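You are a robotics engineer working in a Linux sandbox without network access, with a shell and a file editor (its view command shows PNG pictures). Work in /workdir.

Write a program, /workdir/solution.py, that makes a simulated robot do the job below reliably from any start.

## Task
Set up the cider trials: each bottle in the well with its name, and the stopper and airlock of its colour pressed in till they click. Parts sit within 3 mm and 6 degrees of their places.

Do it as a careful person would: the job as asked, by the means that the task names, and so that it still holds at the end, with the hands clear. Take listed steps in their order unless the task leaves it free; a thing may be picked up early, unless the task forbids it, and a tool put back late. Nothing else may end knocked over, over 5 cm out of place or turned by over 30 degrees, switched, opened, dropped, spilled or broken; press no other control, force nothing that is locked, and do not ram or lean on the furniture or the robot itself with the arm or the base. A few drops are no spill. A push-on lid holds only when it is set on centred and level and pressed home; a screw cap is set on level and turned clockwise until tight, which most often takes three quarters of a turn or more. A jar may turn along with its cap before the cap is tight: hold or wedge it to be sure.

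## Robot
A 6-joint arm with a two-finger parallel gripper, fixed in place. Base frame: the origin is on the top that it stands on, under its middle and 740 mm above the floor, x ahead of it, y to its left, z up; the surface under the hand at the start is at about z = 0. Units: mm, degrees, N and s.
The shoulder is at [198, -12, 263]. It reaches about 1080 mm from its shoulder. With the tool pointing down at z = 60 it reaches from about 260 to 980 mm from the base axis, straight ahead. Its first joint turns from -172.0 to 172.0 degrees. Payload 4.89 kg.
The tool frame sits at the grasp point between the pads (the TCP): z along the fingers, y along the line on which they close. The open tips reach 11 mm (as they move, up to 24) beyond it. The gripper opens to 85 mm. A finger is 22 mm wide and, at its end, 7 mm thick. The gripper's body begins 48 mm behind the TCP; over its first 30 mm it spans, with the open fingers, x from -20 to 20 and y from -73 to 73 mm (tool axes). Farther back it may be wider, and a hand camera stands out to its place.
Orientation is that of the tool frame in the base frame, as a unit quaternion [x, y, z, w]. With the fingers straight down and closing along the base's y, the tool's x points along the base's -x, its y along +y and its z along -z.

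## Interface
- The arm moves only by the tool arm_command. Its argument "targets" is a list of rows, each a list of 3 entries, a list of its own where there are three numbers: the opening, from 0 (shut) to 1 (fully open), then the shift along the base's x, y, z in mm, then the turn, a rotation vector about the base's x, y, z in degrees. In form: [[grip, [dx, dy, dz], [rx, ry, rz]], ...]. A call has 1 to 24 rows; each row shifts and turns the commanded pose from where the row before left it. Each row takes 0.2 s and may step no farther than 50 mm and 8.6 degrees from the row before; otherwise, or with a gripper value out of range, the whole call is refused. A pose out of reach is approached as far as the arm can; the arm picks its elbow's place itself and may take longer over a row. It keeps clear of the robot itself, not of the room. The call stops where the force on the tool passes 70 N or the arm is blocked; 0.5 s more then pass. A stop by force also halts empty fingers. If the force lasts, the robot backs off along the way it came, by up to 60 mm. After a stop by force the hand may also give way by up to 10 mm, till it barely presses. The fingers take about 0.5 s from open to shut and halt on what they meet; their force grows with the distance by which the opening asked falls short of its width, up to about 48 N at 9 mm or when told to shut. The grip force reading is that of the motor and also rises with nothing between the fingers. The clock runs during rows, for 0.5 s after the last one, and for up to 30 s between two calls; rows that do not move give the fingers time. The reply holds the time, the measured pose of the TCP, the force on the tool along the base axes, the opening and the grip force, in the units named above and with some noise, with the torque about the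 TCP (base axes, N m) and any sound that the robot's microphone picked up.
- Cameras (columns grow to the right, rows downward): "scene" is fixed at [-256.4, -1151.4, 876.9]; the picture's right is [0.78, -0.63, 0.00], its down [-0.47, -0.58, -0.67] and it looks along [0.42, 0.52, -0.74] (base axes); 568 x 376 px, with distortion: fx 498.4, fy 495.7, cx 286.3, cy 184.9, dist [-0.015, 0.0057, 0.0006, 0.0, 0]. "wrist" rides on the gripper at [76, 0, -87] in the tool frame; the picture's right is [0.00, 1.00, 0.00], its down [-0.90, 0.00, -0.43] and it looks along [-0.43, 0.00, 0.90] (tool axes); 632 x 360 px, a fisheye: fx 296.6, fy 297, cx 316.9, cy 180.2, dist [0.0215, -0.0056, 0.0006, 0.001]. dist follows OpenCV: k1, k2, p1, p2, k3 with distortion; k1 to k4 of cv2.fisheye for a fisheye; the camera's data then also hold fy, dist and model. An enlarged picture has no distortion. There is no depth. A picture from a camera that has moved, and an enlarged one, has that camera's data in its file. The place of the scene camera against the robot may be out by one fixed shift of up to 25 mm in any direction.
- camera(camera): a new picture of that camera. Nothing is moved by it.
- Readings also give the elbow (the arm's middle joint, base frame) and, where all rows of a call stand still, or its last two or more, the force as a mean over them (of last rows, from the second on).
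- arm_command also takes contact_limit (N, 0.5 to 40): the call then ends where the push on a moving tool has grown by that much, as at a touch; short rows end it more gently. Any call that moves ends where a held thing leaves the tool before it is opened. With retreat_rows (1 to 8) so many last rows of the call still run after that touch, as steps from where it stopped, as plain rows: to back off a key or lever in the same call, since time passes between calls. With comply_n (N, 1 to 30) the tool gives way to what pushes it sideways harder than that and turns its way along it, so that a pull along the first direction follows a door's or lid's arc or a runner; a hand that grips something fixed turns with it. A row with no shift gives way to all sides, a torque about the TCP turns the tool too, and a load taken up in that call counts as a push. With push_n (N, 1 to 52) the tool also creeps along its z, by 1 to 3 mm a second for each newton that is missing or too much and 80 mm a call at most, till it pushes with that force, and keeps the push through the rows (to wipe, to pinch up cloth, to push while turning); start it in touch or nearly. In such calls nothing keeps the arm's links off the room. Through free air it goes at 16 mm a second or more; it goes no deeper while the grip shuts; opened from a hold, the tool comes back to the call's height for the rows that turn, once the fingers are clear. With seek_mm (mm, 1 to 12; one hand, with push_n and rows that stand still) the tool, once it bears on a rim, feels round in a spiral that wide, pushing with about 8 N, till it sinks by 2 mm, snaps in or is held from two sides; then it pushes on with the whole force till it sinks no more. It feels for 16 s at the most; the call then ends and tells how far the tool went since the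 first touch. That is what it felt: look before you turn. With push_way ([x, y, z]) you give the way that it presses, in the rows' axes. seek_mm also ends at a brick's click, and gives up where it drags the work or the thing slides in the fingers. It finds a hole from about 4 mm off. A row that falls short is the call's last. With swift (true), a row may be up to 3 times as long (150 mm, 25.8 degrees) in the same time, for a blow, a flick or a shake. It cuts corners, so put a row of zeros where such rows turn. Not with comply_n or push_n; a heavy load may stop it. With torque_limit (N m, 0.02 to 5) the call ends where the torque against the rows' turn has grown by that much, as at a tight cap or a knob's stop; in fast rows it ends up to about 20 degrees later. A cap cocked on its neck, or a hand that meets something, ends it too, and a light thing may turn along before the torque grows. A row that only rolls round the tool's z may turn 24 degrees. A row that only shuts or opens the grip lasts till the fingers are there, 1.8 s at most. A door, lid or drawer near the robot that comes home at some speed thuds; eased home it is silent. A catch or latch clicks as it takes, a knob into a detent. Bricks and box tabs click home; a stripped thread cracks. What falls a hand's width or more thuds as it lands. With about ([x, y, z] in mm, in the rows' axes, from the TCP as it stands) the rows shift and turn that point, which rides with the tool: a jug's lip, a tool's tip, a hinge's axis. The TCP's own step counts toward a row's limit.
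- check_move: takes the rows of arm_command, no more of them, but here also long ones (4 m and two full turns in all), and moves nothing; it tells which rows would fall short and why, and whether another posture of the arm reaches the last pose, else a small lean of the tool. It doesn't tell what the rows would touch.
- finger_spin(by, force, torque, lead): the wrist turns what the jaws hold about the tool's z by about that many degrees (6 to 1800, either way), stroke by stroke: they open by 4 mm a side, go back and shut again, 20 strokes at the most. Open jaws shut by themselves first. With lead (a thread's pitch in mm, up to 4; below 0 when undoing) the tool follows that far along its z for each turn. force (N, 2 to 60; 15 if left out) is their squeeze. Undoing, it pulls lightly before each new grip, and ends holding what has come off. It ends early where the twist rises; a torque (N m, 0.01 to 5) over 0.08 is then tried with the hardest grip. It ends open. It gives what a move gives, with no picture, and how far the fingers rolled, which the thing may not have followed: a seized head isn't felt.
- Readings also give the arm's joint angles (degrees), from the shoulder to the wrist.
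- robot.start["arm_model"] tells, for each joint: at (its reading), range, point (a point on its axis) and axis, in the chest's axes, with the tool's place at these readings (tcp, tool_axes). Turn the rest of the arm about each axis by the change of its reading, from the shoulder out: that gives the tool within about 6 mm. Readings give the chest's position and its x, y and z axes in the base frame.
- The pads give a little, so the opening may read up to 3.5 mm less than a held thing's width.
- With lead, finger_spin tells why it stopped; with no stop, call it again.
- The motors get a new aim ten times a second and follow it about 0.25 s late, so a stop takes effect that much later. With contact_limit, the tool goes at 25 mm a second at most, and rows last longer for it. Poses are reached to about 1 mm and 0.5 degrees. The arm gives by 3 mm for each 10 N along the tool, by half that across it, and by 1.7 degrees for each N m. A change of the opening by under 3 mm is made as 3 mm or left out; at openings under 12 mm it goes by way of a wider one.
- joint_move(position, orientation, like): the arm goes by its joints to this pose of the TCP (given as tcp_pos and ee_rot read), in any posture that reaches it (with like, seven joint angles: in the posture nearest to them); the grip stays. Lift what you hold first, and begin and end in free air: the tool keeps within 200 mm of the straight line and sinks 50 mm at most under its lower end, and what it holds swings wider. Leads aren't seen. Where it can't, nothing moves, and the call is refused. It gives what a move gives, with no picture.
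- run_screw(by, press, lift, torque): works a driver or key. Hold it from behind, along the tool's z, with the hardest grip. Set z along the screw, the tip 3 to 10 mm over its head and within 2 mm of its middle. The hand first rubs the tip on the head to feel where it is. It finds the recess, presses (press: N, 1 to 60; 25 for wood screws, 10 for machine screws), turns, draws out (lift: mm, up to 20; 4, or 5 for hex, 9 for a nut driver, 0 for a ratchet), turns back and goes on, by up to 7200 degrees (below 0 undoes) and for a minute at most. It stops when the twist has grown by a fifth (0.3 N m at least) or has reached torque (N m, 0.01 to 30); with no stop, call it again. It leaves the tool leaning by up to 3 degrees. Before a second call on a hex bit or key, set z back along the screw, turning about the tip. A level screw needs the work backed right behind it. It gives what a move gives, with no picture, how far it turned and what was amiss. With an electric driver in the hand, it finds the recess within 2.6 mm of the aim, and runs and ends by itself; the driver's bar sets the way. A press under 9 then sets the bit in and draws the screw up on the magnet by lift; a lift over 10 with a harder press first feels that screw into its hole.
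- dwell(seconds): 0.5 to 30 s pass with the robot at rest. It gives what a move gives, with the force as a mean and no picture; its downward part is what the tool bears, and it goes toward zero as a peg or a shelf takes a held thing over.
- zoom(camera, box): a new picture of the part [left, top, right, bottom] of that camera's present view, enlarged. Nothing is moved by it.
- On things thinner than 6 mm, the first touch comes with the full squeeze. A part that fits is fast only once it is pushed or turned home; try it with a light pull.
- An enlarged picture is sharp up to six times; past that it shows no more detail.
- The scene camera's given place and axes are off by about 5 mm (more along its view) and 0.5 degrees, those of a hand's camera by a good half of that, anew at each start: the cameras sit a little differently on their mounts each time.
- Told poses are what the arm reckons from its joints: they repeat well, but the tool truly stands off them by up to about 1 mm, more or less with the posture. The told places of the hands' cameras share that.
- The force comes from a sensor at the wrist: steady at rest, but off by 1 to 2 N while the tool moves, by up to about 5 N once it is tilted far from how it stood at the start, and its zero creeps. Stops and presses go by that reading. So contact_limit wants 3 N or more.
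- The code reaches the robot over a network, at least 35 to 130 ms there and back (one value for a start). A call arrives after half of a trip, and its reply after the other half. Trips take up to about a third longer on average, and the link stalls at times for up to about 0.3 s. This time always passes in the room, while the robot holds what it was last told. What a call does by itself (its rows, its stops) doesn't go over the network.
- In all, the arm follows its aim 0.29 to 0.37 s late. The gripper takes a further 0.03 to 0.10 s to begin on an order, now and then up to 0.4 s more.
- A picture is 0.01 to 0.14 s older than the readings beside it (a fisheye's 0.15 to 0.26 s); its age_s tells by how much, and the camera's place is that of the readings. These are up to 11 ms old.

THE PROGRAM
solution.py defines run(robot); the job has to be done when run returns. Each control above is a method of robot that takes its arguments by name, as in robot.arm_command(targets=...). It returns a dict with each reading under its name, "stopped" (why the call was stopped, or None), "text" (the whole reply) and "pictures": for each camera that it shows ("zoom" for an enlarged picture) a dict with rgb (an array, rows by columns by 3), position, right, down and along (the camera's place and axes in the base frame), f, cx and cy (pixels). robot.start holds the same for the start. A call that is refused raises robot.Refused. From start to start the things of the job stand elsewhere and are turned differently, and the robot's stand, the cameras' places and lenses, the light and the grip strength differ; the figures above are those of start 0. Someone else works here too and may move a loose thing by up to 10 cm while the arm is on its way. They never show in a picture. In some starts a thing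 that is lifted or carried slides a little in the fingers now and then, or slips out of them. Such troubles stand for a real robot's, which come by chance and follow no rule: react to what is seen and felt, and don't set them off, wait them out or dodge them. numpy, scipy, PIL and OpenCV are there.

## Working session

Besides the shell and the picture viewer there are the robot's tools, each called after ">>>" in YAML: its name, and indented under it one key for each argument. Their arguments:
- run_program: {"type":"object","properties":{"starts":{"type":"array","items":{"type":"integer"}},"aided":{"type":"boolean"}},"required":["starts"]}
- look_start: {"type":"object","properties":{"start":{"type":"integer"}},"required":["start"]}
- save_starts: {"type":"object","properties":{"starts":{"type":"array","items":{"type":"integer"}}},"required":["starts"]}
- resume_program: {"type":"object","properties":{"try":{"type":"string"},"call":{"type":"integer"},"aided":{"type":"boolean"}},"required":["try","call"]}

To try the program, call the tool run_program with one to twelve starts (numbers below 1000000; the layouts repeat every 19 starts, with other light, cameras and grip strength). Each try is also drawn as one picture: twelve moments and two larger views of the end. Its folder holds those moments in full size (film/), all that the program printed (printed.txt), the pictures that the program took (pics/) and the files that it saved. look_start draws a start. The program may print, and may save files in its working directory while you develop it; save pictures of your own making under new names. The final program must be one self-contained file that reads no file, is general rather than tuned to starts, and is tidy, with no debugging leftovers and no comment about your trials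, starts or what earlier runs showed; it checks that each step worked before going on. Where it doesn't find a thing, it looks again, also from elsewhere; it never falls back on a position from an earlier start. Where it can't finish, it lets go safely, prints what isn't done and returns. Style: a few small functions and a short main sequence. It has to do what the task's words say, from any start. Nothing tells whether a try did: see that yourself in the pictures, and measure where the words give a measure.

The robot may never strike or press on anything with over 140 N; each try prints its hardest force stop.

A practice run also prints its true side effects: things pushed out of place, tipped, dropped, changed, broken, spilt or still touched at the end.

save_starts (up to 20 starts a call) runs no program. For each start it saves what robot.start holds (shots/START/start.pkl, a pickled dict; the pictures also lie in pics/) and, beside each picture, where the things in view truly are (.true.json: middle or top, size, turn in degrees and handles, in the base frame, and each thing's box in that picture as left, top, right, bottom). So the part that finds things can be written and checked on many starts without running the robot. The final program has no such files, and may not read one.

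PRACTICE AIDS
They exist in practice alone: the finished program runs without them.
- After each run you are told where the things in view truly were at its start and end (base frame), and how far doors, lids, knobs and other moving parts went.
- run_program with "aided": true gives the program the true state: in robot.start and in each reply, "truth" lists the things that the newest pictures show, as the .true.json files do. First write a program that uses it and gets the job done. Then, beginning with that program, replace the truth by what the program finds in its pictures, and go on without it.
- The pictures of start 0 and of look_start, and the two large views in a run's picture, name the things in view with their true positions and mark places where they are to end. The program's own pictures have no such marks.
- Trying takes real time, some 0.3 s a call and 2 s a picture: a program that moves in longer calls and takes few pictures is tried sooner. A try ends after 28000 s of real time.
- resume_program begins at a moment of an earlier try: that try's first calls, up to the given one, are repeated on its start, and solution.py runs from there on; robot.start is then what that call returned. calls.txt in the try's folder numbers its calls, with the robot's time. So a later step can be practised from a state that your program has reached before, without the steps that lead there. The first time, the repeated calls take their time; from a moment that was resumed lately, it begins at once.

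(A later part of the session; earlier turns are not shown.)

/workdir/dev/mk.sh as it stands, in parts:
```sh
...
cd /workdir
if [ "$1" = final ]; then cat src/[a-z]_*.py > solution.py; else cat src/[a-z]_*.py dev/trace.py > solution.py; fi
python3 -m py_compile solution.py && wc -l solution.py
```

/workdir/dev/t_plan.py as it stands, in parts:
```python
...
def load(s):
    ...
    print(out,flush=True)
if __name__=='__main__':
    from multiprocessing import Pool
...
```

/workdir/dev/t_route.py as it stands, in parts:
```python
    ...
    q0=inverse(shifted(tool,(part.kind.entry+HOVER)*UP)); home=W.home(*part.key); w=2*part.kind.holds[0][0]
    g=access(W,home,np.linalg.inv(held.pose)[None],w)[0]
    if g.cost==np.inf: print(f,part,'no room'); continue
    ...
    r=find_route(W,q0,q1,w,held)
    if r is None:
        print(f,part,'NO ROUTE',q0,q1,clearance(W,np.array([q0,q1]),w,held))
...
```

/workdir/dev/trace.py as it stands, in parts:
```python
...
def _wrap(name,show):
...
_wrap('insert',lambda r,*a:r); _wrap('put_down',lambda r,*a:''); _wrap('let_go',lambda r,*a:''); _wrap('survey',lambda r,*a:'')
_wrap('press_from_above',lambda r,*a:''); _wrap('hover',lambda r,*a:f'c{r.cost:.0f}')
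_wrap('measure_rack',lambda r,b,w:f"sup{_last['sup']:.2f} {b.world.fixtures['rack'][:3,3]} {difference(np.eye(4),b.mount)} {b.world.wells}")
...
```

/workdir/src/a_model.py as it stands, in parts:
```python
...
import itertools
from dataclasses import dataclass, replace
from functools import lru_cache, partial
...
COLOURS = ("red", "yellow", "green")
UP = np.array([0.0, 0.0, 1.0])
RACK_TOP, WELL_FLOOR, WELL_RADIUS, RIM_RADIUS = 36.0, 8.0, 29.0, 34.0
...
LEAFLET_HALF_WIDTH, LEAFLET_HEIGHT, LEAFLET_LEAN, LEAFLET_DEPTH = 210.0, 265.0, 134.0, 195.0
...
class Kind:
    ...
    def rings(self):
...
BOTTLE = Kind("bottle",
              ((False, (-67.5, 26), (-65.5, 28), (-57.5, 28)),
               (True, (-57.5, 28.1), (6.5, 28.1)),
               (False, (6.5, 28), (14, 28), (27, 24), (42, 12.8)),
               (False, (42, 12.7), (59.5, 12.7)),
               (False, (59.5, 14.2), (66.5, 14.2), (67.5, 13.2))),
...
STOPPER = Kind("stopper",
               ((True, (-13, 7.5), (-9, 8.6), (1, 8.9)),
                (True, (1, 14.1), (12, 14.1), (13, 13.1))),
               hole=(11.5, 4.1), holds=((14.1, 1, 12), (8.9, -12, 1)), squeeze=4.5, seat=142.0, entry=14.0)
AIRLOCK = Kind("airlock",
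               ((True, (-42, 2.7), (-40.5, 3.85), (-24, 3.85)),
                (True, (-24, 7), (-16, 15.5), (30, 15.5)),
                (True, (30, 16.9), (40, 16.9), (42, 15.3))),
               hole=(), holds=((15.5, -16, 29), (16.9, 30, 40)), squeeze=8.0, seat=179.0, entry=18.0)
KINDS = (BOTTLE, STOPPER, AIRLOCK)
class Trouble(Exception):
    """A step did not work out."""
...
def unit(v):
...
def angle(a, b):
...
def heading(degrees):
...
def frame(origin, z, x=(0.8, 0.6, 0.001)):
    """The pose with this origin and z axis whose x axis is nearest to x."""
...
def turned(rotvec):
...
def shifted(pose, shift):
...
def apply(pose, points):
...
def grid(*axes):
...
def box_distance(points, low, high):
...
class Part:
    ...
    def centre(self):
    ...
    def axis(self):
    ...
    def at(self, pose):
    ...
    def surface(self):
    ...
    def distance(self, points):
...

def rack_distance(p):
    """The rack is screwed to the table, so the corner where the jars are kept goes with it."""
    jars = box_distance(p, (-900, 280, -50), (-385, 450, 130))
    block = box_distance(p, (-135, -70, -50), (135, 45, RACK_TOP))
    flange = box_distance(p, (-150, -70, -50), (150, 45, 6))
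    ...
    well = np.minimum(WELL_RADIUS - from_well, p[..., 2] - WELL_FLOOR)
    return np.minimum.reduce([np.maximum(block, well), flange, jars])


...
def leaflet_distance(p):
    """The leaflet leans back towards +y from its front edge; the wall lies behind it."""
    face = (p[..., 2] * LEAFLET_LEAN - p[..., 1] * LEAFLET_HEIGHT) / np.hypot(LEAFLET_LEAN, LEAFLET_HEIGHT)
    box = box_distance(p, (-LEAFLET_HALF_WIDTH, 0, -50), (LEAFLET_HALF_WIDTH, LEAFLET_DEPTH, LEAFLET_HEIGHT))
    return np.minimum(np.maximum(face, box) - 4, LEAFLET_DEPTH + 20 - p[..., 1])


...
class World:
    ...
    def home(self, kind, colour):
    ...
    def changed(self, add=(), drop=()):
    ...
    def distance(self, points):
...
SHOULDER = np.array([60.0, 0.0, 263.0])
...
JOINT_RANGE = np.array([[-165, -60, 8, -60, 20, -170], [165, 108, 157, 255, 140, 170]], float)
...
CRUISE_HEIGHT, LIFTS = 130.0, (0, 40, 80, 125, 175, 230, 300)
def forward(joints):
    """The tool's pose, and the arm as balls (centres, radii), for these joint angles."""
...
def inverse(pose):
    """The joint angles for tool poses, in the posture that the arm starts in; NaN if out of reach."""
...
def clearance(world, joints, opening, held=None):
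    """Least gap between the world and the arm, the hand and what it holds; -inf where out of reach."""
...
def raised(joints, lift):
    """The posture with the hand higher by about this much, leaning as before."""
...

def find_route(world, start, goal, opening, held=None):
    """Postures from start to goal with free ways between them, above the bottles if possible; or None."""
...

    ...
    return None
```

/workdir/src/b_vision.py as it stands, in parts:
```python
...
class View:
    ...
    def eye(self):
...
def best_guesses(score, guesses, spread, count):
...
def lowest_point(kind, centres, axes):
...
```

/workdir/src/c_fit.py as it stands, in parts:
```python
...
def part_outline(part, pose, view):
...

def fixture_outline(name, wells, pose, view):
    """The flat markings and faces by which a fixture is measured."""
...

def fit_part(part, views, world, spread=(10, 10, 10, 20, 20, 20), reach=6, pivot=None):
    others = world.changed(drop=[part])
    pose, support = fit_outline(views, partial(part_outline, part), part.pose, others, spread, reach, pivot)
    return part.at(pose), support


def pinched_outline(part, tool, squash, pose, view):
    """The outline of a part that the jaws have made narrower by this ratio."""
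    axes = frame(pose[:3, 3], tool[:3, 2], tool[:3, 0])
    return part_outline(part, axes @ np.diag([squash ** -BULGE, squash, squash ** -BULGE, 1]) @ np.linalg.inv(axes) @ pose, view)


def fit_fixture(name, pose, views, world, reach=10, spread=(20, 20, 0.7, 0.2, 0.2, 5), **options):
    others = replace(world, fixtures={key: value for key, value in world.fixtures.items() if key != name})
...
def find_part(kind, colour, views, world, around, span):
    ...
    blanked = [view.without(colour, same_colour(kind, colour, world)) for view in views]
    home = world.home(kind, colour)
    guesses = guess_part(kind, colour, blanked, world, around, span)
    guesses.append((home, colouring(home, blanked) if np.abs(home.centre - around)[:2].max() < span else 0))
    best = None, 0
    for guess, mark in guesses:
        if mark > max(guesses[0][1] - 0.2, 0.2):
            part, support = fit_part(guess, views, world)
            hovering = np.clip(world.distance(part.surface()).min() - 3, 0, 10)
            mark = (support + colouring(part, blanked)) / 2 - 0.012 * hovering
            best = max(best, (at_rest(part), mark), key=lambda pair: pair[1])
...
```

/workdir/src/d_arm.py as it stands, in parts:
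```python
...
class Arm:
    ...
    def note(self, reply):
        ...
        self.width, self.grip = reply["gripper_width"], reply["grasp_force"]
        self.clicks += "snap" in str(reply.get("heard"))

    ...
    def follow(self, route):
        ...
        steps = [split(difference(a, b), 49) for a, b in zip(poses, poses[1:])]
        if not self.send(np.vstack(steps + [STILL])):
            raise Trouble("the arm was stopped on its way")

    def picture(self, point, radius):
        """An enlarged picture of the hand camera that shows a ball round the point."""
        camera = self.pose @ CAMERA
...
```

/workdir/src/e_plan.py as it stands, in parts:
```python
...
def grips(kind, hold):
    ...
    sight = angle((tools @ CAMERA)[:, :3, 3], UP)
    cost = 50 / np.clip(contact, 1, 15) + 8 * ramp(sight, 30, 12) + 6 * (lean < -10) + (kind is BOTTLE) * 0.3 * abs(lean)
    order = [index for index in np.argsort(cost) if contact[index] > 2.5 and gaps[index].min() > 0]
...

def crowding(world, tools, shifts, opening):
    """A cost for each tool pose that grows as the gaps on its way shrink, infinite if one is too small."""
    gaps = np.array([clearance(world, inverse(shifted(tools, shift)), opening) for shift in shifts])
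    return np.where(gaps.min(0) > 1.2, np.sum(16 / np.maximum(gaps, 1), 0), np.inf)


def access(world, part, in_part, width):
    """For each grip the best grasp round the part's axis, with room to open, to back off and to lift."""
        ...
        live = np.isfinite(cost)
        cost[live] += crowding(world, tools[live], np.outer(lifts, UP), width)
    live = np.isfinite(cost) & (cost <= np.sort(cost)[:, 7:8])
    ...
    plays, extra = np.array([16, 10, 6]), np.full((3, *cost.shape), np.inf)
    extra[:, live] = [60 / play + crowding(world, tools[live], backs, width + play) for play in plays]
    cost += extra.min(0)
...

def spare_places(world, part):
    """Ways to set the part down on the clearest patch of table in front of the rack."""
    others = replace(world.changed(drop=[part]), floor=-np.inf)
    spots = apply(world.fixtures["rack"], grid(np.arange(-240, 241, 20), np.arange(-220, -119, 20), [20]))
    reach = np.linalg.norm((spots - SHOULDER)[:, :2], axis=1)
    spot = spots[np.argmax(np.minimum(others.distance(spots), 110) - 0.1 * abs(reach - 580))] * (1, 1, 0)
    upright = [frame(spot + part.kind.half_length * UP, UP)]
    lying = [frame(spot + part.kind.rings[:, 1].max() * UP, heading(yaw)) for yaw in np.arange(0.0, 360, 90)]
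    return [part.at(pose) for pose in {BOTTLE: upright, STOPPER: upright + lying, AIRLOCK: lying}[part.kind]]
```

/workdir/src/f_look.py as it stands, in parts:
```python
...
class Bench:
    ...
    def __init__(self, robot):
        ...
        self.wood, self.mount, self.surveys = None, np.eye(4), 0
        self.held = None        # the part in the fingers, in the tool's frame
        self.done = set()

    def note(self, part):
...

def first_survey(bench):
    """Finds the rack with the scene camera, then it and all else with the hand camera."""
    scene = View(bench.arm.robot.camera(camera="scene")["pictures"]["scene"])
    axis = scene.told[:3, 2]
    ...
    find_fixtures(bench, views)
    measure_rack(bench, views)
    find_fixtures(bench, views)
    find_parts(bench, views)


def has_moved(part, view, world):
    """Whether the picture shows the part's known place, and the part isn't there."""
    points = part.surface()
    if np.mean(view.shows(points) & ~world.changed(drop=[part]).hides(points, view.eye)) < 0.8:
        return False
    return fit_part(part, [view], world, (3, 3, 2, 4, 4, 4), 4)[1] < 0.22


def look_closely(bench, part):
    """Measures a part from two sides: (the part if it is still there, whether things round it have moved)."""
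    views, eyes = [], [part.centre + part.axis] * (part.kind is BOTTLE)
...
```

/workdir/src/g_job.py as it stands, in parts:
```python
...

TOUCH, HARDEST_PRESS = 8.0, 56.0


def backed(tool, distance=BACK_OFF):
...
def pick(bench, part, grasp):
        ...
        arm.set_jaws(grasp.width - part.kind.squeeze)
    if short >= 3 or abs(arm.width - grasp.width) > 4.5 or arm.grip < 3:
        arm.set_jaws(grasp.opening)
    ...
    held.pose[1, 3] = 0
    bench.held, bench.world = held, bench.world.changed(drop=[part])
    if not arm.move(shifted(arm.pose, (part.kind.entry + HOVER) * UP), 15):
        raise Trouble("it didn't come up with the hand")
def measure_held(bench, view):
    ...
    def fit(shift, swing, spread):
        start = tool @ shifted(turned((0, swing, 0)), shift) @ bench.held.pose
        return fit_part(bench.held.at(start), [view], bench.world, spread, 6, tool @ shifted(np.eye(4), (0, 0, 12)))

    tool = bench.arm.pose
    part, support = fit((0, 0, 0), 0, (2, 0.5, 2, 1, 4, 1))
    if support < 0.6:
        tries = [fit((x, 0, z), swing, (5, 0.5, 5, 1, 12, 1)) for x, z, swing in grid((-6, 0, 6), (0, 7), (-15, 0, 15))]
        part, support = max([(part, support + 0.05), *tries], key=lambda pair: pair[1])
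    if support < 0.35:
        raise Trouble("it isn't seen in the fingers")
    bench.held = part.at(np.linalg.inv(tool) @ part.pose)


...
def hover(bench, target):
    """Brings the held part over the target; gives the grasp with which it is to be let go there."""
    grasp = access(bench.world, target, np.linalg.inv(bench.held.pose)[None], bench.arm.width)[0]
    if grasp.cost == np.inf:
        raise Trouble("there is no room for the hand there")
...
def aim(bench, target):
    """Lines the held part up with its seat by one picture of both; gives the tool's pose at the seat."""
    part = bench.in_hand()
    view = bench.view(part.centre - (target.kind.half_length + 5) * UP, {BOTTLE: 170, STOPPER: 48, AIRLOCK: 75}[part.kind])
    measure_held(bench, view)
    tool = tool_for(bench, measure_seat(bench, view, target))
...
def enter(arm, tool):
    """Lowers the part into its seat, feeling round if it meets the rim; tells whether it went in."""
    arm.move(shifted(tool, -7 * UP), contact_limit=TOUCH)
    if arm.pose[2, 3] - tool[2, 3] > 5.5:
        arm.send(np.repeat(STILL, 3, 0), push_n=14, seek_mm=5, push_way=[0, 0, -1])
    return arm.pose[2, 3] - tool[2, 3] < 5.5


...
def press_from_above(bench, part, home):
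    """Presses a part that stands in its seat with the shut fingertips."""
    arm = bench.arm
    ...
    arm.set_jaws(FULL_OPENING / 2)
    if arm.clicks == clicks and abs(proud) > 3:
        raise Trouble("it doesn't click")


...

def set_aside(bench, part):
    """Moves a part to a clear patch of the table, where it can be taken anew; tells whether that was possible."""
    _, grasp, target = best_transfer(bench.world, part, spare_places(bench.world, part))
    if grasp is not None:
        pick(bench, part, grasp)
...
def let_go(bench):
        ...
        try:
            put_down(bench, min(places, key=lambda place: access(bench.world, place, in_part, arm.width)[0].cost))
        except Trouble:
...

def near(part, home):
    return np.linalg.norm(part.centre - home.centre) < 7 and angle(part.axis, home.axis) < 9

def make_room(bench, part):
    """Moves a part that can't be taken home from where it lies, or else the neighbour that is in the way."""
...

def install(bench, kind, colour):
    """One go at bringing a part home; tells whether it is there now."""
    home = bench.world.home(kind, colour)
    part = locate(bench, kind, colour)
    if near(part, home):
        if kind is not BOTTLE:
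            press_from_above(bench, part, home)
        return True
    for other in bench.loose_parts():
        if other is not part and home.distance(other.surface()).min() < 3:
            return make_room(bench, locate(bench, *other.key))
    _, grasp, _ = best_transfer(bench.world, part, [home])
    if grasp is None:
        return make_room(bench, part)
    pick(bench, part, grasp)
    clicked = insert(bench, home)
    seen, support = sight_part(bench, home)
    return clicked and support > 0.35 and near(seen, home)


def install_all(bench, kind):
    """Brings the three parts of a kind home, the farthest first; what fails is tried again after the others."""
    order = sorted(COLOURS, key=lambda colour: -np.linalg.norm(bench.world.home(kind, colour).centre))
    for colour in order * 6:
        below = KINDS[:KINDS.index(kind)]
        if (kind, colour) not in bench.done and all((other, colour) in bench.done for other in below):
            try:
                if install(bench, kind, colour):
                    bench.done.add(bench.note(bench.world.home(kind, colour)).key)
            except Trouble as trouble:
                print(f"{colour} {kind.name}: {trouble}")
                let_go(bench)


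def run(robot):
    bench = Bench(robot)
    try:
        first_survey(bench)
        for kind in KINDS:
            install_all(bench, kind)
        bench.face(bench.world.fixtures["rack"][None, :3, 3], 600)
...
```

```bash
cd /workdir && python3 - <<'E'
def sub(p,*pairs):
    s=open(p).read()
    for a,b in zip(pairs[::2],pairs[1::2]):
        assert s.count(a)==1,(p,a,s.count(a)); s=s.replace(a,b)
    open(p,'w').write(s)
sub('src/a_model.py',
'(True, (1, 14.1), (12, 14.1), (13, 13.1))),\n               hole=(11.5, 4.1), holds=((14.1, 1, 12), (8.9, -12, 1)), squeeze=4.5,',
'(True, (1, 14.2), (12, 14.2), (13, 13.2))),\n               hole=(11.5, 4.1), holds=((14.2, 1, 12), (8.9, -12, 1)), squeeze=6.0,',
'''def rack_distance(p):
    """The rack is screwed to the table, so the corner where the jars are kept goes with it."""
    jars = box_distance(p, (-900, 280, -50), (-385, 450, 130))
    block''','''def room_distance(p):
    """The wall, its shelf and the corner where the jars are kept, in the frame of the screwed-down rack."""
    shelf = box_distance(p, (-1500, 285, 600), (-180, 500, 930))
    jars = box_distance(p, (-900, 280, -50), (-385, 500, 130))
    return np.minimum.reduce([420 - p[..., 1], shelf, jars])


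def rack_distance(p):
    block''',
'flange, jars])','flange, room_distance(p)])',
'from its front edge; the wall lies behind it."""','from its front edge."""',
'np.minimum(np.maximum(face, box) - 4, LEAFLET_DEPTH + 20 - p[..., 1])','np.maximum(face, box) - 4',
)
s=open('src/a_model.py').read()
s=s[:s.index('def find_route(')]+'''def detours(world, start, goal, opening, held, margin):
    """Free postures beside the straight way from start to goal, the nearest first."""
    random = np.random.default_rng(0)
    postures = np.linspace(start, goal, 500) + random.normal(size=(500, 6)) * (18, 20, 28, 40, 25, 20)
    postures = np.clip(postures, *JOINT_RANGE)
    postures = postures[clearance(world, postures, opening, held) > margin + 8]
    return postures[np.argsort(sum(np.linalg.norm(postures - end, axis=1) for end in (start, goal)))[:60]]


def find_route(world, start, goal, opening, held=None):
    """Postures from start to goal with free ways between them, above loose things if possible; or None."""
    def free(a, b, floor=0):
        way = np.linspace(a, b, int(np.abs(b - a).max() / 1.5) + 2)
        from_ends = np.abs(way[:, None] - (start, goal)).max(-1)
        least, above = np.minimum((ends - 3 + from_ends).min(1), margin), replace(world, floor=floor)
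        return all(np.all(clearance(above, way[::n], opening, held) >= least[::n]) for n in (8, 1))

    ends = clearance(world, np.array([start, goal]), opening, held)
    for floor, margin in ((CRUISE_HEIGHT if held is None else RACK_TOP, 22), (0, 22), (0, 8)):
        ups, downs = ([q for q in (raised(end, lift) for lift in LIFTS) if free(q, q, floor) and free(end, q)][:5]
                      for end in (start, goal))
        for up, down in itertools.product(ups, downs):
            if free(up, down, floor):
                return [start, up, down, goal]
        for middle in detours(world, ups[-1], downs[-1], opening, held, margin) if ups and downs else ():
            up, down = (next((q for q in side[::-2] if free(q, middle, floor)), None) for side in (ups, downs))
            if up is not None and down is not None:
                return [start, up, middle, down, goal]
    return None
'''
open('src/a_model.py','w').write(s)
sub('src/c_fit.py',
'''    axes = frame(pose[:3, 3], tool[:3, 2], tool[:3, 0])
    return part_outline(part, axes @ np.diag([squash ** -BULGE, squash, squash ** -BULGE, 1]) @ np.linalg.inv(axes) @ pose, view)
''','''    axes, bulge = frame(pose[:3, 3], tool[:3, 2], tool[:3, 0]), squash ** -0.2
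    return part_outline(part, axes @ np.diag([bulge, squash, bulge, 1]) @ np.linalg.inv(axes) @ pose, view)
''',
'''    home = world.home(kind, colour)
    guesses = guess_part(kind, colour, blanked, world, around, span)
    guesses.append((home, colouring(home, blanked) if np.abs(home.centre - around)[:2].max() < span else 0))
    best = None, 0
    for guess, mark in guesses:
        if mark > max(guesses[0][1] - 0.2, 0.2):
''','''    guesses = guess_part(kind, colour, blanked, world, around, span)
    least = max([0.2] + [mark - 0.2 for _, mark in guesses])
    if np.abs(world.home(kind, colour).centre - around)[:2].max() < span:
        guesses += guess_seated(world.home(kind, colour), blanked)
    best = None, 0
    for guess, mark in guesses:
        if mark > least:
''',
'''def fit_part(part, views, world, spread=(10, 10, 10, 20, 20, 20), reach=6, pivot=None):
    others = world.changed(drop=[part])
    pose, support = fit_outline(views, partial(part_outline, part), part.pose, others, spread, reach, pivot)
''','''def fit_part(part, views, world, spread=(10, 10, 10, 20, 20, 20), reach=6, pivot=None):
    others = world.changed(drop=[part])
    pose, support = fit_outline(views, partial(part_outline, part), part.pose, others, spread, reach, pivot)
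''')
s=open('src/c_fit.py').read()
i=s.index('def pinched_outline'); j=s.index('def fit_fixture(')
f=s[i:j]; s=s[:i]+s[j:]; s=s.replace('def fixture_outline(',f+'def fixture_outline('); open('src/c_fit.py','w').write(s)
s=open('src/b_vision.py').read()
s+='''

def guess_seated(home, views):
    """Likely places of a part that stands in its seat, be it home, proud or crooked, each with its mark."""
    score, half = partial(likeness, *home.key, views), home.kind.half_length
    axes = unit(grid((0, -0.4, 0.4), (0, -0.4, 0.4), [1]))
    guesses = np.vstack([np.hstack([home.centre + (rise - half) * UP + half * axes, axes])
                         for rise in (0, home.kind.entry / 2, home.kind.entry)])
    best, _ = best_guesses(score, guesses, (2, 2, 2, 0.1, 0.1, 0.1), 2)
    best = np.vstack([guesses[0], best])
    return [(home.at(frame(guess[:3], guess[3:])), mark) for guess, mark in zip(best, score(best))]
'''
open('src/b_vision.py','w').write(s)
sub('src/d_arm.py',
'''        if not self.send(np.vstack(steps + [STILL])):
            raise''','''        if not self.send(np.vstack(steps + [STILL])):
            if self.blocked:
                reached = np.argmin(rows_needed(difference(self.pose, np.array(poses))))
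                self.move(poses[max(reached - 1, 0)], 20)
            raise''',
'''        self.clicks += ''','''        self.blocked = "blocked" in str(reply.get("stopped"))
        self.clicks += ''')
sub('src/e_plan.py',
'6 * (lean < -10)','4 * (lean > 55)',
'''def crowding(world, tools, shifts, opening):
    """A cost for each tool pose that grows as the gaps on its way shrink, infinite if one is too small."""''',
'''def crowding(world, tools, shifts, opening, least):
    """A cost for each tool pose that grows as the gaps on its way shrink, infinite if one is below the least."""''',
'np.where(gaps.min(0) > 1.2, np.sum(16 / np.maximum(gaps, 1), 0), np.inf)',
'np.where(gaps.min(0) > least, np.sum(16 / np.maximum(gaps, 1) + 8 * np.maximum(1 - gaps, 0), 0), np.inf)',
'def access(world, part, in_part, width):','def access(world, part, in_part, width, least=1.2):',
'np.outer(lifts, UP), width)','np.outer(lifts, UP), width, least)',
'backs, width + play)','backs, width + play, least)')
E
export PYTHONPATH=dev:$PYTHONPATH OPENBLAS_NUM_THREADS=1; sed -i 's/home,np.linalg.inv(held.pose)\[None\],w)/home,np.linalg.inv(held.pose)[None],w,-2.5)/; s/    if r is None:/    if r is not None and (len(r)>4 or time.time()-t>1): print(f,part,len(r),round(time.time()-t,1),np.abs(np.diff(r,axis=0)).max(1))\n    if r is None:/' dev/t_route.py; python3 dev/t_route.py
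```

```text
runs/016_start0/d241_sight.pkl yellow airlock 5 0.4 [18.32 62.64 61.99  0.  ]
runs/016_start0/d293_sight.pkl yellow airlock 5 0.4 [ 0.   44.15 78.72 16.46]
runs/016_start0/d312_sight.pkl yellow airlock 5 1.8 [ 0.   65.74 81.12  7.26]
runs/016_start0/d332_sight.pkl yellow airlock 5 1.9 [ 0.   58.44 75.98  7.4 ]
runs/016_start13/d169_sight.pkl green stopper no room
runs/016_start13/d189_sight.pkl green stopper 5 0.4 [ 0.   66.34 70.54 16.86]
runs/016_start13/d230_sight.pkl yellow airlock 5 0.6 [ 0.   87.22 54.41  0.  ]
runs/016_start13/d274_sight.pkl yellow airlock 5 0.3 [33.33 58.77 50.4   4.  ]
runs/016_start13/d294_sight.pkl yellow airlock 5 0.3 [32.02 58.26 51.92  4.  ]
runs/016_start2/d266_sight.pkl yellow airlock 5 0.4 [ 0.   41.68 47.58 40.7 ]
runs/016_start2/d302_sight.pkl red airlock 5 0.5 [ 21.72  92.18 220.37  25.33]
runs/016_start4/d211_sight.pkl yellow stopper 5 0.2 [32.66 48.49 33.26  0.  ]
runs/016_start4/d230_sight.pkl yellow stopper 5 0.2 [32.96 48.16 35.51  0.  ]
runs/016_start4/d251_sight.pkl yellow stopper 5 0.3 [ 0.   63.84 35.47  0.  ]
```

```bash
cd /workdir && cat > dev/sub.py <<'E'
def sub(p,*pairs):
    p='/workdir/'+p; s=open(p).read()
    for a,b in zip(pairs[::2],pairs[1::2]):
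        assert s.count(a)==1,(p,a,s.count(a)); s=s.replace(a,b)
    open(p,'w').write(s)
def between(p,a,b,new):
    p='/workdir/'+p; s=open(p).read(); i=s.index(a); j=s.index(b,i+1) if b else len(s); open(p,'w').write(s[:i]+new+s[j:])
E
export PYTHONPATH=dev:$PYTHONPATH; python3 - <<'E'
from sub import *
sub('src/a_model.py','    postures = np.clip(postures, *JOINT_RANGE)\n','    postures = inverse(forward(postures)[0])\n')
between('src/e_plan.py','def spare_places',None,'''def spare_places(world, part):
    """Ways to set the part down on the two clearest patches of table that the arm reaches with ease."""
    others = replace(world.changed(drop=[part]), floor=-np.inf)
    spots = apply(world.fixtures["rack"], grid(np.arange(-300, 381, 20), np.arange(-220, 141, 20), [20]))
    away = (spots - SHOULDER)[:, :2]
    marks = (np.minimum(others.distance(spots), 110) - 0.15 * np.maximum(abs(np.hypot(*away.T) - 600) - 80, 0)
             - 0.3 * np.maximum(-away[:, 0], 0) - 0.03 * np.linalg.norm(spots - part.centre, axis=1))
    first = spots[np.argmax(marks)]
    second = spots[np.argmax(marks - 100 * (np.linalg.norm(spots - first, axis=1) < 150))]
    upright = [(part.kind.half_length, UP)]
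    lying = [(part.kind.rings[:, 1].max(), heading(yaw)) for yaw in np.arange(0.0, 360, 90)]
    stances = {BOTTLE: upright, STOPPER: upright + lying, AIRLOCK: lying}[part.kind]
    return [part.at(frame((*spot[:2], height), axis)) for spot in (first, second) for height, axis in stances]
''')
sub('src/f_look.py','        self.done = set()\n','        self.done, self.tries = set(), Counter()\n',
'''def first_survey(bench):
    """Finds the rack with the scene camera, then it and all else with the hand camera."""
''','''def find_rack(bench):
    """Finds the rack with the scene camera, then with the hand camera; gives the wide pictures."""
''',
'''    measure_rack(bench, views)
    find_fixtures(bench, views)
    find_parts(bench, views)
''','''    measure_rack(bench, views)
    return views


def first_survey(bench):
    for _ in range(3):
        try:
            views = find_rack(bench)
        except Trouble as trouble:
            print(f"Looking again: {trouble}")
        else:
            find_fixtures(bench, views)
            return find_parts(bench, views)
    raise Trouble("the rack was not found")
''')
sub('src/a_model.py','from dataclasses','from collections import Counter\nfrom dataclasses')
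sub('src/g_job.py',
'abs(arm.width - grasp.width) > 4.5 or arm.grip < 3','not -8 < arm.width - grasp.width < 4 or arm.grip < 3',
'''        start = tool @ shifted(turned((0, swing, 0)), shift) @ bench.held.pose
        return fit_part(bench.held.at(start), [view], bench.world, spread, 6, tool @ shifted(np.eye(4), (0, 0, 12)))

    tool = bench.arm.pose
    part, support = fit((0, 0, 0), 0, (2, 0.5, 2, 1, 4, 1))
    if support < 0.6:
        tries = [fit((x, 0, z), swing, (5, 0.5, 5, 1, 12, 1)) for x, z, swing in grid((-6, 0, 6), (0, 7), (-15, 0, 15))]
        part, support = max([(part, support + 0.05), *tries], key=lambda pair: pair[1])
    if support < 0.35:
        raise Trouble("it isn't seen in the fingers")
    bench.held = part.at(np.linalg.inv(tool) @ part.pose)
''','''        start = tool @ shifted(turned((0, swing, 0)), shift) @ held.pose
        return fit_outline([view], outline, start, bench.world, spread, 6, tool @ shifted(np.eye(4), (0, 0, 12)))

    tool, held, width = bench.arm.pose, bench.held, bench.arm.width
    span = min((2 * radius for radius, _, _ in held.kind.holds), key=lambda span: abs(span - width - 3))
    outline = partial(pinched_outline, held, tool, min(width / span, 1) if held.kind is STOPPER else 1)
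    pose, support = fit((0, 0, 0), 0, (2, 2, 1.5, 1, 4, 1))
    if support < 0.6 or np.abs(difference(tool @ held.pose, pose)).max() > 3:
        tries = [fit((x, 0, z), swing, (6, 2, 6, 1, 12, 1)) for x, z, swing in grid((-6, 0, 6), (0, 7), (-15, 0, 15))]
        pose, support = max([(pose, support + 0.02), *tries], key=lambda pair: pair[1])
    if support < 0.35:
        raise Trouble("it isn't seen in the fingers")
    bench.held = held.at(np.linalg.inv(tool) @ pose)
''',
'''[None], bench.arm.width)[0]
    if grasp.cost''','''[None], bench.held_width, -2.5)[0]
    if grasp.cost''',
'''    bench.held, bench.world = held, bench.world.changed(drop=[part])
''','''    bench.held, bench.held_width, bench.world = held, grasp.width, bench.world.changed(drop=[part])
''',
'''    span = min((2 * radius for radius, _, _ in held.kind.holds), key=lambda span: abs(span - width - 3))
    outline = partial(pinched_outline, held, tool, min(width / span, 1) if held.kind is STOPPER else 1)
''','''    outline = partial(pinched_outline, held, tool, min(width / bench.held_width, 1) if held.kind is STOPPER else 1)
''',
'''    part = bench.in_hand()
    view = bench.view(part.centre - (target.kind.half_length + 5) * UP, {BOTTLE: 170, STOPPER: 48, AIRLOCK: 75}[part.kind])
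''','''    below, radius = {BOTTLE: (72, 170), STOPPER: (18, 48), AIRLOCK: (20, 85)}[target.kind]
    view = bench.view(bench.in_hand().centre - below * UP, radius)
''',
'''    arm.move(shifted(tool, -7 * UP), contact_limit=TOUCH)
    if arm.pose[2, 3] - tool[2, 3] > 5.5:
        arm.send(np.repeat(STILL, 3, 0), push_n=14, seek_mm=5, push_way=[0, 0, -1])
    return arm.pose[2, 3] - tool[2, 3] < 5.5
''','''    arm.move(shifted(tool, -9 * UP), contact_limit=TOUCH)
    if arm.pose[2, 3] - tool[2, 3] > 5.5:
        arm.send(np.repeat(STILL, 3, 0), push_n=14, seek_mm=5, push_way=[0, 0, -1])
    left = difference(tool, arm.pose)
    return -7 < left[2] < 5.5 and np.hypot(*left[:2]) < 6.5
''',
'access(bench.world, place, in_part, arm.width)','access(bench.world, place, in_part, bench.held_width, -2.5)',
'''def set_aside(bench, part):
    """Moves a part to a clear patch of the table, where it can be taken anew; tells whether that was possible."""
    _, grasp, target = best_transfer(bench.world, part, spare_places(bench.world, part))
''','''def set_aside(bench, part, most_tilt=180):
    """Moves a part to a clear patch of the table, where it can be taken anew; tells whether that was possible."""
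    places = [place for place in spare_places(bench.world, part) if angle(place.axis, UP) < most_tilt]
    _, grasp, target = best_transfer(bench.world, part, places)
''')
sub('src/f_look.py','''        self.held = None        # the part in the fingers, in the tool's frame
''','''        self.held, self.held_width = None, 0.0      # the part in the fingers, in the tool's frame
''')
between('src/g_job.py','def near(',"def make_room",'''def near(part, home, proud=6.0):
    offset = part.centre - home.centre
    return np.hypot(*offset[:2]) < 6 and -6 < offset[2] < proud and angle(part.axis, home.axis) < 9


def is_home(bench, home):
    seen, support = sight_part(bench, home)
    return support > 0.35 and near(seen, home)


''')
between('src/g_job.py','def install(',None,'''def install(bench, kind, colour):
    """One go at bringing a part home; tells whether it is there now."""
    home = bench.world.home(kind, colour)
    part = locate(bench, kind, colour)
    if near(part, home, 6 if kind is BOTTLE else kind.entry):
        return kind is BOTTLE or press_from_above(bench, part, home) and is_home(bench, home)
    for other in bench.loose_parts():
        if other is not part and home.distance(other.surface()).min() < 3:
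            make_room(bench, locate(bench, *other.key))
            return False
    if kind is STOPPER and angle(part.axis, UP) > 45 and bench.tries[part.key] < TRIES - 2 and set_aside(bench, part, 1):
        return False
    _, grasp, _ = best_transfer(bench.world, part, [home])
    if grasp is None:
        make_room(bench, part)
        return False
    pick(bench, part, grasp)
    return insert(bench, home) and is_home(bench, home)


def next_part(bench):
    """What to try next: kind by kind, the farthest first, and what has failed after the others."""
    ready = [(kind, colour) for index, kind in enumerate(KINDS) for colour in COLOURS
             if (kind, colour) not in bench.done and bench.tries[kind, colour] < TRIES
             and all((below, colour) in bench.done for below in KINDS[:index])]
    return min(ready, default=None,
               key=lambda key: (KINDS.index(key[0]), bench.tries[key], -np.linalg.norm(bench.world.home(*key).centre)))


def check_rack(bench):
    """Looks at the rack from in front; what is not seen at home there counts as not done."""
    rack = bench.world.fixtures["rack"]
    bench.face(apply(rack, np.array([[0, 0, 230.0]])), 330, wanted=rack[:3, :3] @ (0, -1, 1), right=-rack[:3, 0])
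    for colour in COLOURS:
        for kind in reversed(KINDS):
            if (kind, colour) in bench.done and is_home(bench, bench.world.home(kind, colour)):
                break
            bench.done.discard((kind, colour))


def work(bench):
    while key := next_part(bench):
        bench.tries[key] += 1
        try:
            if install(bench, *key):
                bench.done.add(bench.note(bench.world.home(*key)).key)
        except Trouble as trouble:
            print(f"{key[1]} {key[0].name}: {trouble}")
            let_go(bench)


def run(robot):
    bench = Bench(robot)
    try:
        first_survey(bench)
        while next_part(bench):
            work(bench)
            check_rack(bench)
    except Trouble as trouble:
        print(f"Stopped: {trouble}")
    for kind, colour in itertools.product(KINDS, COLOURS):
        if (kind, colour) not in bench.done:
            print(f"Not done: the {colour} {kind.name} is not home.")
''')
sub('src/g_job.py','TOUCH, HARDEST_PRESS = 8.0, 56.0\n','TOUCH, HARDEST_PRESS = 8.0, 56.0\nTRIES = 9       # goes at one part before it is given up\n',
'''    if arm.clicks == clicks and abs(proud) > 3:
        raise Trouble("it doesn't click")
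''','''    return arm.clicks > clicks or abs(proud) < 3
''','''with the shut fingertips."""''','''with the shut fingertips; tells whether it is fast."""''')
sub('dev/trace.py',"_wrap('press_from_above',lambda r,*a:'')","_wrap('press_from_above',lambda r,*a:r); _wrap('check_rack',lambda r,b:len(b.done))")
E
dev/mk.sh; cat dev/t_plan.py | head -3 >/dev/null; cat > dev/t_mc.py <<'E'
# Monte Carlo: a part is moved / dropped somewhere at its stage; can the planner finish it?
from t_plan import *
def lay(W,p,rng,mode):
    for _ in range(300):
        d=rng.uniform(30,100)*heading(rng.uniform(0,360))
        if mode=='move': q=p.at(shifted(p.pose,d)); 
        else:
            tilt={'bottle':90,'stopper':rng.choice([65,65,90,180]),'airlock':89}[p.kind.name]
            ax=np.sin(np.radians(tilt))*heading(rng.uniform(0,360))+np.cos(np.radians(tilt))*UP
            t=rng.uniform(0,1); q=p.at(frame(p.centre*t+(1-t)*W.home(*p.key).centre+d*.7,ax))
        q=q.at(shifted(q.pose,-lowest_point(q.kind,q.centre[None],q.axis[None])[0]*UP))
        if replace(W.changed(drop=[p]),floor=-99).distance(q.surface()).min()>2: return q
def aside(W,p,most=180):
    return best_transfer(W,p,[t for t in spare_places(W,p) if angle(t.axis,UP)<most])
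def solve(W,key):
    log=[]
    for _ in range(5):
        p=W.parts[key]
        if key[0] is STOPPER and angle(p.axis,UP)>45:
            c,g,t=aside(W,p,1)
            if g: W=W.changed(add=[t]); log.append(f'up{c:.0f}'); continue
        c,g,t=best_transfer(W,p,[W.home(*key)])
        if g: return True,log+[f'home{c:.0f}']
        c,g,t=aside(W,p)
        if g: W=W.changed(add=[t]); log.append(f'aside{c:.0f}'); continue
        return False,log
    return False,log
def one(a):
    s,seed=a; rng=np.random.default_rng(seed*100+s); W=load(s); keys=[(k,c) for k in KINDS for c in sorted(COLOURS,key=lambda c:-np.linalg.norm(W.home(k,c).centre))]
    for key in keys:
        if rng.random()<float(sys.argv[2]):
            q=lay(W,W.parts[key],rng,sys.argv[1]) if sys.argv[1]!='none' else W.parts[key]
            if q is not None:
                V=W.changed(add=[q]); t=time.time(); ok,log=solve(V,key); t=time.time()-t
                loc=apply(np.linalg.inv(W.fixtures['rack']),q.centre[None])[0]
                if not ok: pickle.dump((V.fixtures,[(p.kind.name,p.colour,p.pose) for p in V.parts.values()],V.wells,str(q)),open(f'/tmp/mc_{sys.argv[1]}_{s}_{seed}_{keys.index(key)}.pkl','wb'))
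                print('ok  ' if ok else 'FAIL',s,seed,keys.index(key),q,f't{angle(q.axis,UP):.0f}',loc.round(),log,f'{t:.0f}s',flush=True)
        W=W.changed(add=[W.home(*key)])
if __name__=='__main__':
    from multiprocessing import Pool
    Pool(2).map(one,[(s,seed) for seed in range(int(sys.argv[3])) for s in S],1)
E
export OPENBLAS_NUM_THREADS=1; timeout 560 python3 dev/t_mc.py move 1 1 > /tmp/mc_move.txt; grep -c ok /tmp/mc_move.txt; grep "FAIL\|aside" /tmp/mc_move.txt
```

```text
1556 solution.py
161
ok   13 0 3 green stopper t158 [154.  57.  17.] ['aside53', 'up39', 'home31'] 14s
FAIL 16 0 3 green stopper t64 [86. 68. 13.] [] 3s
```

```bash
cd /workdir && export PYTHONPATH=dev:$PYTHONPATH OPENBLAS_NUM_THREADS=1; timeout 570 python3 dev/t_mc.py drop 1 1 > /tmp/mc_drop.txt; grep -c ok /tmp/mc_drop.txt; grep "FAIL" /tmp/mc_drop.txt; grep "ok.*bottle" /tmp/mc_drop.txt | head -20
```

```text
153
FAIL 2 0 4 yellow stopper t65 [ 42. -90.  13.] [] 4s
FAIL 2 0 7 yellow airlock t89 [38. 64. 17.] [] 4s
FAIL 6 0 4 yellow stopper t65 [25. 60. 12.] [] 2s
FAIL 8 0 3 green stopper t65 [69. 80. 12.] [] 2s
FAIL 7 0 5 red stopper t90 [-3. 60. 15.] [] 3s
FAIL 7 0 6 green airlock t89 [122. -90.  17.] [] 2s
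FAIL 10 0 5 red stopper t65 [-51.  61.  12.] [] 4s
FAIL 16 0 7 yellow airlock t89 [ 7. 71. 17.] [] 4s
ok   0 0 0 green bottle t90 [ -39. -167.   29.] ['home44'] 1s
ok   1 0 0 green bottle t90 [ 133. -143.   28.] ['home33'] 1s
ok   0 0 1 yellow bottle t90 [  71. -186.   29.] ['home48'] 2s
ok   1 0 1 yellow bottle t90 [-190.   74.   27.] ['home88'] 2s
ok   0 0 2 red bottle t90 [-214.  -33.   28.] ['home39'] 1s
ok   1 0 2 red bottle t90 [-162.   95.   28.] ['home40'] 1s
ok   2 0 0 green bottle t90 [  -1. -139.   29.] ['home60'] 2s
ok   2 0 1 yellow bottle t90 [30. 80. 28.] ['home76'] 2s
ok   3 0 0 green bottle t90 [  18. -165.   28.] ['home34'] 1s
ok   2 0 2 red bottle t90 [-212.  122.   28.] ['home41'] 2s
ok   3 0 1 yellow bottle t90 [-198.  108.   28.] ['home42'] 1s
ok   3 0 2 red bottle t90 [-29. 123.  28.] ['home44'] 2s
ok   4 0 0 green bottle t90 [-174.  -91.   29.] ['home52'] 1s
ok   5 0 0 green bottle t90 [-100.  204.   28.] ['home47'] 2s
ok   4 0 1 yellow bottle t90 [-200.  -57.   29.] ['home55'] 2s
ok   4 0 2 red bottle t90 [-264.   79.   28.] ['home46'] 2s
ok   5 0 1 yellow bottle t90 [-127. -127.   28.] ['aside47', 'home22'] 7s
ok   5 0 2 red bottle t90 [ -19. -172.   28.] ['aside51', 'home23'] 8s
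ok   6 0 0 green bottle t90 [-110.  129.   26.] ['home42'] 2s
ok   6 0 1 yellow bottle t90 [ -55. -127.   28.] ['home40'] 1s
```

>>> run_program:
  starts: [0,3,5,7,10,15]
  aided: true

```text
start 0: the program ran to its end; ended at 481 s after 270 calls; force stops 0; side effects: none; picture: runs/018_start0/film.png
truly, at the start (base frame, mm): sweet cider bottle middle [158.0, -330.0, 68.0], turned -150.0 degrees; dry cider bottle middle [-74.0, -581.0, 68.0], turned 91.0 degrees; perry bottle middle [27.0, -545.0, 68.0], turned -41.0 degrees; red stopper middle [179.0, -725.0, 12.0], turned -139.0 degrees; red airlock middle [226.0, -591.0, 16.0], turned -116.0 degrees; yellow stopper middle [273.0, -792.0, 13.0], turned 53.0 degrees; yellow airlock middle [256.0, -936.0, 16.0], turned 52.0 degrees; green stopper middle [255.0, -684.0, 13.0], turned -54.0 degrees; green airlock middle [-2.0, -792.0, 16.0], turned -89.0 degrees; airlock board middle [168.0, -845.0, 13.0], turned -90.0 degrees
truly, at the end (base frame, mm): sweet cider bottle middle [155.0, -459.0, 76.0], turned -153.0 degrees; dry cider bottle middle [156.0, -549.0, 76.0], turned 177.0 degrees; perry bottle middle [156.0, -639.0, 76.0], turned -55.0 degrees; red stopper middle [155.0, -459.0, 142.0], turned 167.0 degrees; red airlock middle [155.0, -459.0, 179.0], turned 73.0 degrees; yellow stopper middle [156.0, -549.0, 142.0], turned -124.0 degrees; yellow airlock middle [156.0, -549.0, 179.0], turned -175.0 degrees; green stopper middle [156.0, -639.0, 142.0], turned -65.0 degrees; green airlock middle [156.0, -639.0, 179.0], turned -149.0 degrees
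calls 270 clock 480.8 cpu 80

start 3: the program ran to its end; ended at 575 s after 304 calls; force stops 0; side effects: none; picture: runs/018_start3/film.png
truly, at the start (base frame, mm): sweet cider bottle middle [549.0, -216.0, 68.0], turned -22.0 degrees; dry cider bottle middle [403.0, -34.0, 68.0], turned -163.0 degrees; perry bottle middle [390.0, -427.0, 68.0], turned 18.0 degrees; red stopper middle [735.0, -324.0, 13.0], turned -29.0 degrees; red airlock middle [662.0, -613.0, 16.0], turned -144.0 degrees; yellow stopper middle [629.0, -247.0, 13.0], turned -77.0 degrees; yellow airlock middle [566.0, -570.0, 16.0], turned 108.0 degrees; green stopper middle [574.0, -473.0, 12.0], turned -28.0 degrees; green airlock middle [790.0, -576.0, 16.0], turned -104.0 degrees
truly, at the end (base frame, mm): sweet cider bottle middle [435.0, -217.0, 76.0], turned -116.0 degrees; dry cider bottle middle [498.0, -279.0, 76.0], turned -136.0 degrees; perry bottle middle [562.0, -342.0, 76.0], turned -102.0 degrees; red stopper middle [435.0, -217.0, 142.0], turned 9.0 degrees; red airlock middle [435.0, -217.0, 179.0], turned -104.0 degrees; yellow stopper middle [498.0, -279.0, 142.0], turned -112.0 degrees; yellow airlock middle [498.0, -279.0, 179.0], turned -36.0 degrees; green stopper middle [562.0, -342.0, 142.0], turned 125.0 degrees; green airlock middle [562.0, -342.0, 179.0], turned -93.0 degrees
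yellow airlock: it is no longer where it was
calls 304 clock 574.8 cpu 112

start 5: the program ran to its end; ended at 441 s after 246 calls; force stops 0; side effects: none; picture: runs/018_start5/film.png
truly, at the start (base frame, mm): sweet cider bottle middle [144.0, -478.0, 68.0], turned -57.0 degrees; dry cider bottle middle [188.0, -366.0, 68.0], turned 24.0 degrees; perry bottle middle [470.0, -361.0, 68.0], turned -92.0 degrees; red stopper middle [180.0, -554.0, 13.0], turned -107.0 degrees; red airlock middle [169.0, -824.0, 16.0], turned -110.0 degrees; yellow stopper middle [412.0, -694.0, 13.0], turned -8.0 degrees; yellow airlock middle [245.0, -766.0, 16.0], turned -180.0 degrees; green stopper middle [298.0, -616.0, 13.0], turned 121.0 degrees; green airlock middle [373.0, -841.0, 16.0], turned -170.0 degrees; demerara jar middle [635.0, -10.0, 63.0], turned -96.0 degrees
truly, at the end (base frame, mm): sweet cider bottle middle [304.0, -360.0, 76.0], turned -174.0 degrees; dry cider bottle middle [304.0, -451.0, 76.0], turned -94.0 degrees; perry bottle middle [305.0, -539.0, 76.0], turned -123.0 degrees; red stopper middle [304.0, -360.0, 142.0], turned 86.0 degrees; red airlock middle [304.0, -360.0, 179.0], turned 4.0 degrees; yellow stopper middle [304.0, -451.0, 142.0], turned 1.0 degrees; yellow airlock middle [304.0, -451.0, 179.0], turned -103.0 degrees; green stopper middle [305.0, -539.0, 142.0], turned 62.0 degrees; green airlock middle [305.0, -539.0, 179.0], turned -122.0 degrees
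calls 246 clock 440.6 cpu 76

start 7: the program ran to its end; ended at 530 s after 274 calls; force stops 0; side effects: none; picture: runs/018_start7/film.png
truly, at the start (base frame, mm): sweet cider bottle middle [277.0, -516.0, 68.0], turned 85.0 degrees; dry cider bottle middle [9.0, -574.0, 68.0], turned -154.0 degrees; perry bottle middle [315.0, -379.0, 68.0], turned 109.0 degrees; red stopper middle [267.0, -584.0, 13.0], turned 21.0 degrees; red airlock middle [228.0, -714.0, 16.0], turned -163.0 degrees; yellow stopper middle [59.0, -676.0, 13.0], turned 17.0 degrees; yellow airlock middle [46.0, -764.0, 16.0], turned -117.0 degrees; green stopper middle [239.0, -918.0, 13.0], turned -145.0 degrees; green airlock middle [-3.0, -710.0, 16.0], turned 53.0 degrees
truly, at the end (base frame, mm): sweet cider bottle middle [155.0, -460.0, 76.0], turned 135.0 degrees; dry cider bottle middle [156.0, -549.0, 76.0], turned -112.0 degrees; perry bottle middle [156.0, -639.0, 76.0], turned -108.0 degrees; red stopper middle [155.0, -460.0, 142.0], turned 51.0 degrees; red airlock middle [155.0, -460.0, 179.0], turned -166.0 degrees; yellow stopper middle [156.0, -549.0, 142.0], turned 28.0 degrees; yellow airlock middle [156.0, -549.0, 179.0], turned -141.0 degrees; green stopper middle [156.0, -639.0, 142.0], turned 154.0 degrees; green airlock middle [156.0, -639.0, 179.0], turned 157.0 degrees
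green airlock: it is no longer where it was
calls 274 clock 529.6 cpu 88

start 10: the program ran to its end; ended at 607 s after 333 calls; force stops 0; side effects: none; picture: runs/018_start10/film.png
truly, at the start (base frame, mm): sweet cider bottle middle [274.0, -178.0, 68.0], turned -110.0 degrees; dry cider bottle middle [74.0, -342.0, 68.0], turned -136.0 degrees; perry bottle middle [329.0, -281.0, 68.0], turned -156.0 degrees; red stopper middle [291.0, -516.0, 13.0], turned -155.0 degrees; red airlock middle [278.0, -429.0, 16.0], turned 102.0 degrees; yellow stopper middle [-19.0, -554.0, 13.0], turned -12.0 degrees; yellow airlock middle [186.0, -558.0, 24.0], turned -71.0 degrees; green stopper middle [16.0, -421.0, 13.0], turned 32.0 degrees; green airlock middle [34.0, -641.0, 16.0], turned -109.0 degrees; demerara jar middle [535.0, 40.0, 63.0], turned -96.0 degrees
truly, at the end (base frame, mm): sweet cider bottle middle [204.0, -309.0, 76.0], turned -20.0 degrees; dry cider bottle middle [206.0, -400.0, 76.0], turned -44.0 degrees; perry bottle middle [205.0, -490.0, 76.0], turned 51.0 degrees; red stopper middle [204.0, -309.0, 142.0], turned 20.0 degrees; red airlock middle [204.0, -309.0, 179.0], turned 144.0 degrees; yellow stopper middle [206.0, -400.0, 142.0], turned -130.0 degrees; yellow airlock middle [206.0, -400.0, 179.0], turned -70.0 degrees; green stopper middle [205.0, -490.0, 142.0], turned -95.0 degrees; green airlock middle [205.0, -490.0, 179.0], turned -116.0 degrees
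calls 333 clock 606.2 cpu 92

start 15: the program ran to its end; ended at 449 s after 251 calls; force stops 0; side effects: none; picture: runs/018_start15/film.png
truly, at the start (base frame, mm): sweet cider bottle middle [392.0, -257.0, 68.0], turned -27.0 degrees; dry cider bottle middle [169.0, -386.0, 68.0], turned -112.0 degrees; perry bottle middle [200.0, -242.0, 68.0], turned 119.0 degrees; red stopper middle [475.0, -389.0, 13.0], turned 179.0 degrees; red airlock middle [240.0, -711.0, 48.0], turned 104.0 degrees; yellow stopper middle [187.0, -545.0, 13.0], turned 102.0 degrees; yellow airlock middle [185.0, -487.0, 16.0], turned 145.0 degrees; green stopper middle [359.0, -651.0, 13.0], turned -147.0 degrees; green airlock middle [128.0, -659.0, 16.0], turned 71.0 degrees; airlock board middle [239.0, -734.0, 13.0], turned -73.0 degrees
truly, at the end (base frame, mm): sweet cider bottle middle [304.0, -359.0, 76.0], turned 13.0 degrees; dry cider bottle middle [306.0, -450.0, 76.0], turned 25.0 degrees; perry bottle middle [306.0, -540.0, 76.0], turned -9.0 degrees; red stopper middle [304.0, -359.0, 142.0], turned -95.0 degrees; red airlock middle [304.0, -359.0, 179.0], turned 0.0 degrees; yellow stopper middle [306.0, -450.0, 142.0], turned 94.0 degrees; yellow airlock middle [306.0, -450.0, 179.0], turned -165.0 degrees; green stopper middle [306.0, -540.0, 142.0], turned -69.0 degrees; green airlock middle [306.0, -540.0, 179.0], turned -125.0 degrees
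calls 251 clock 448.4 cpu 74
```

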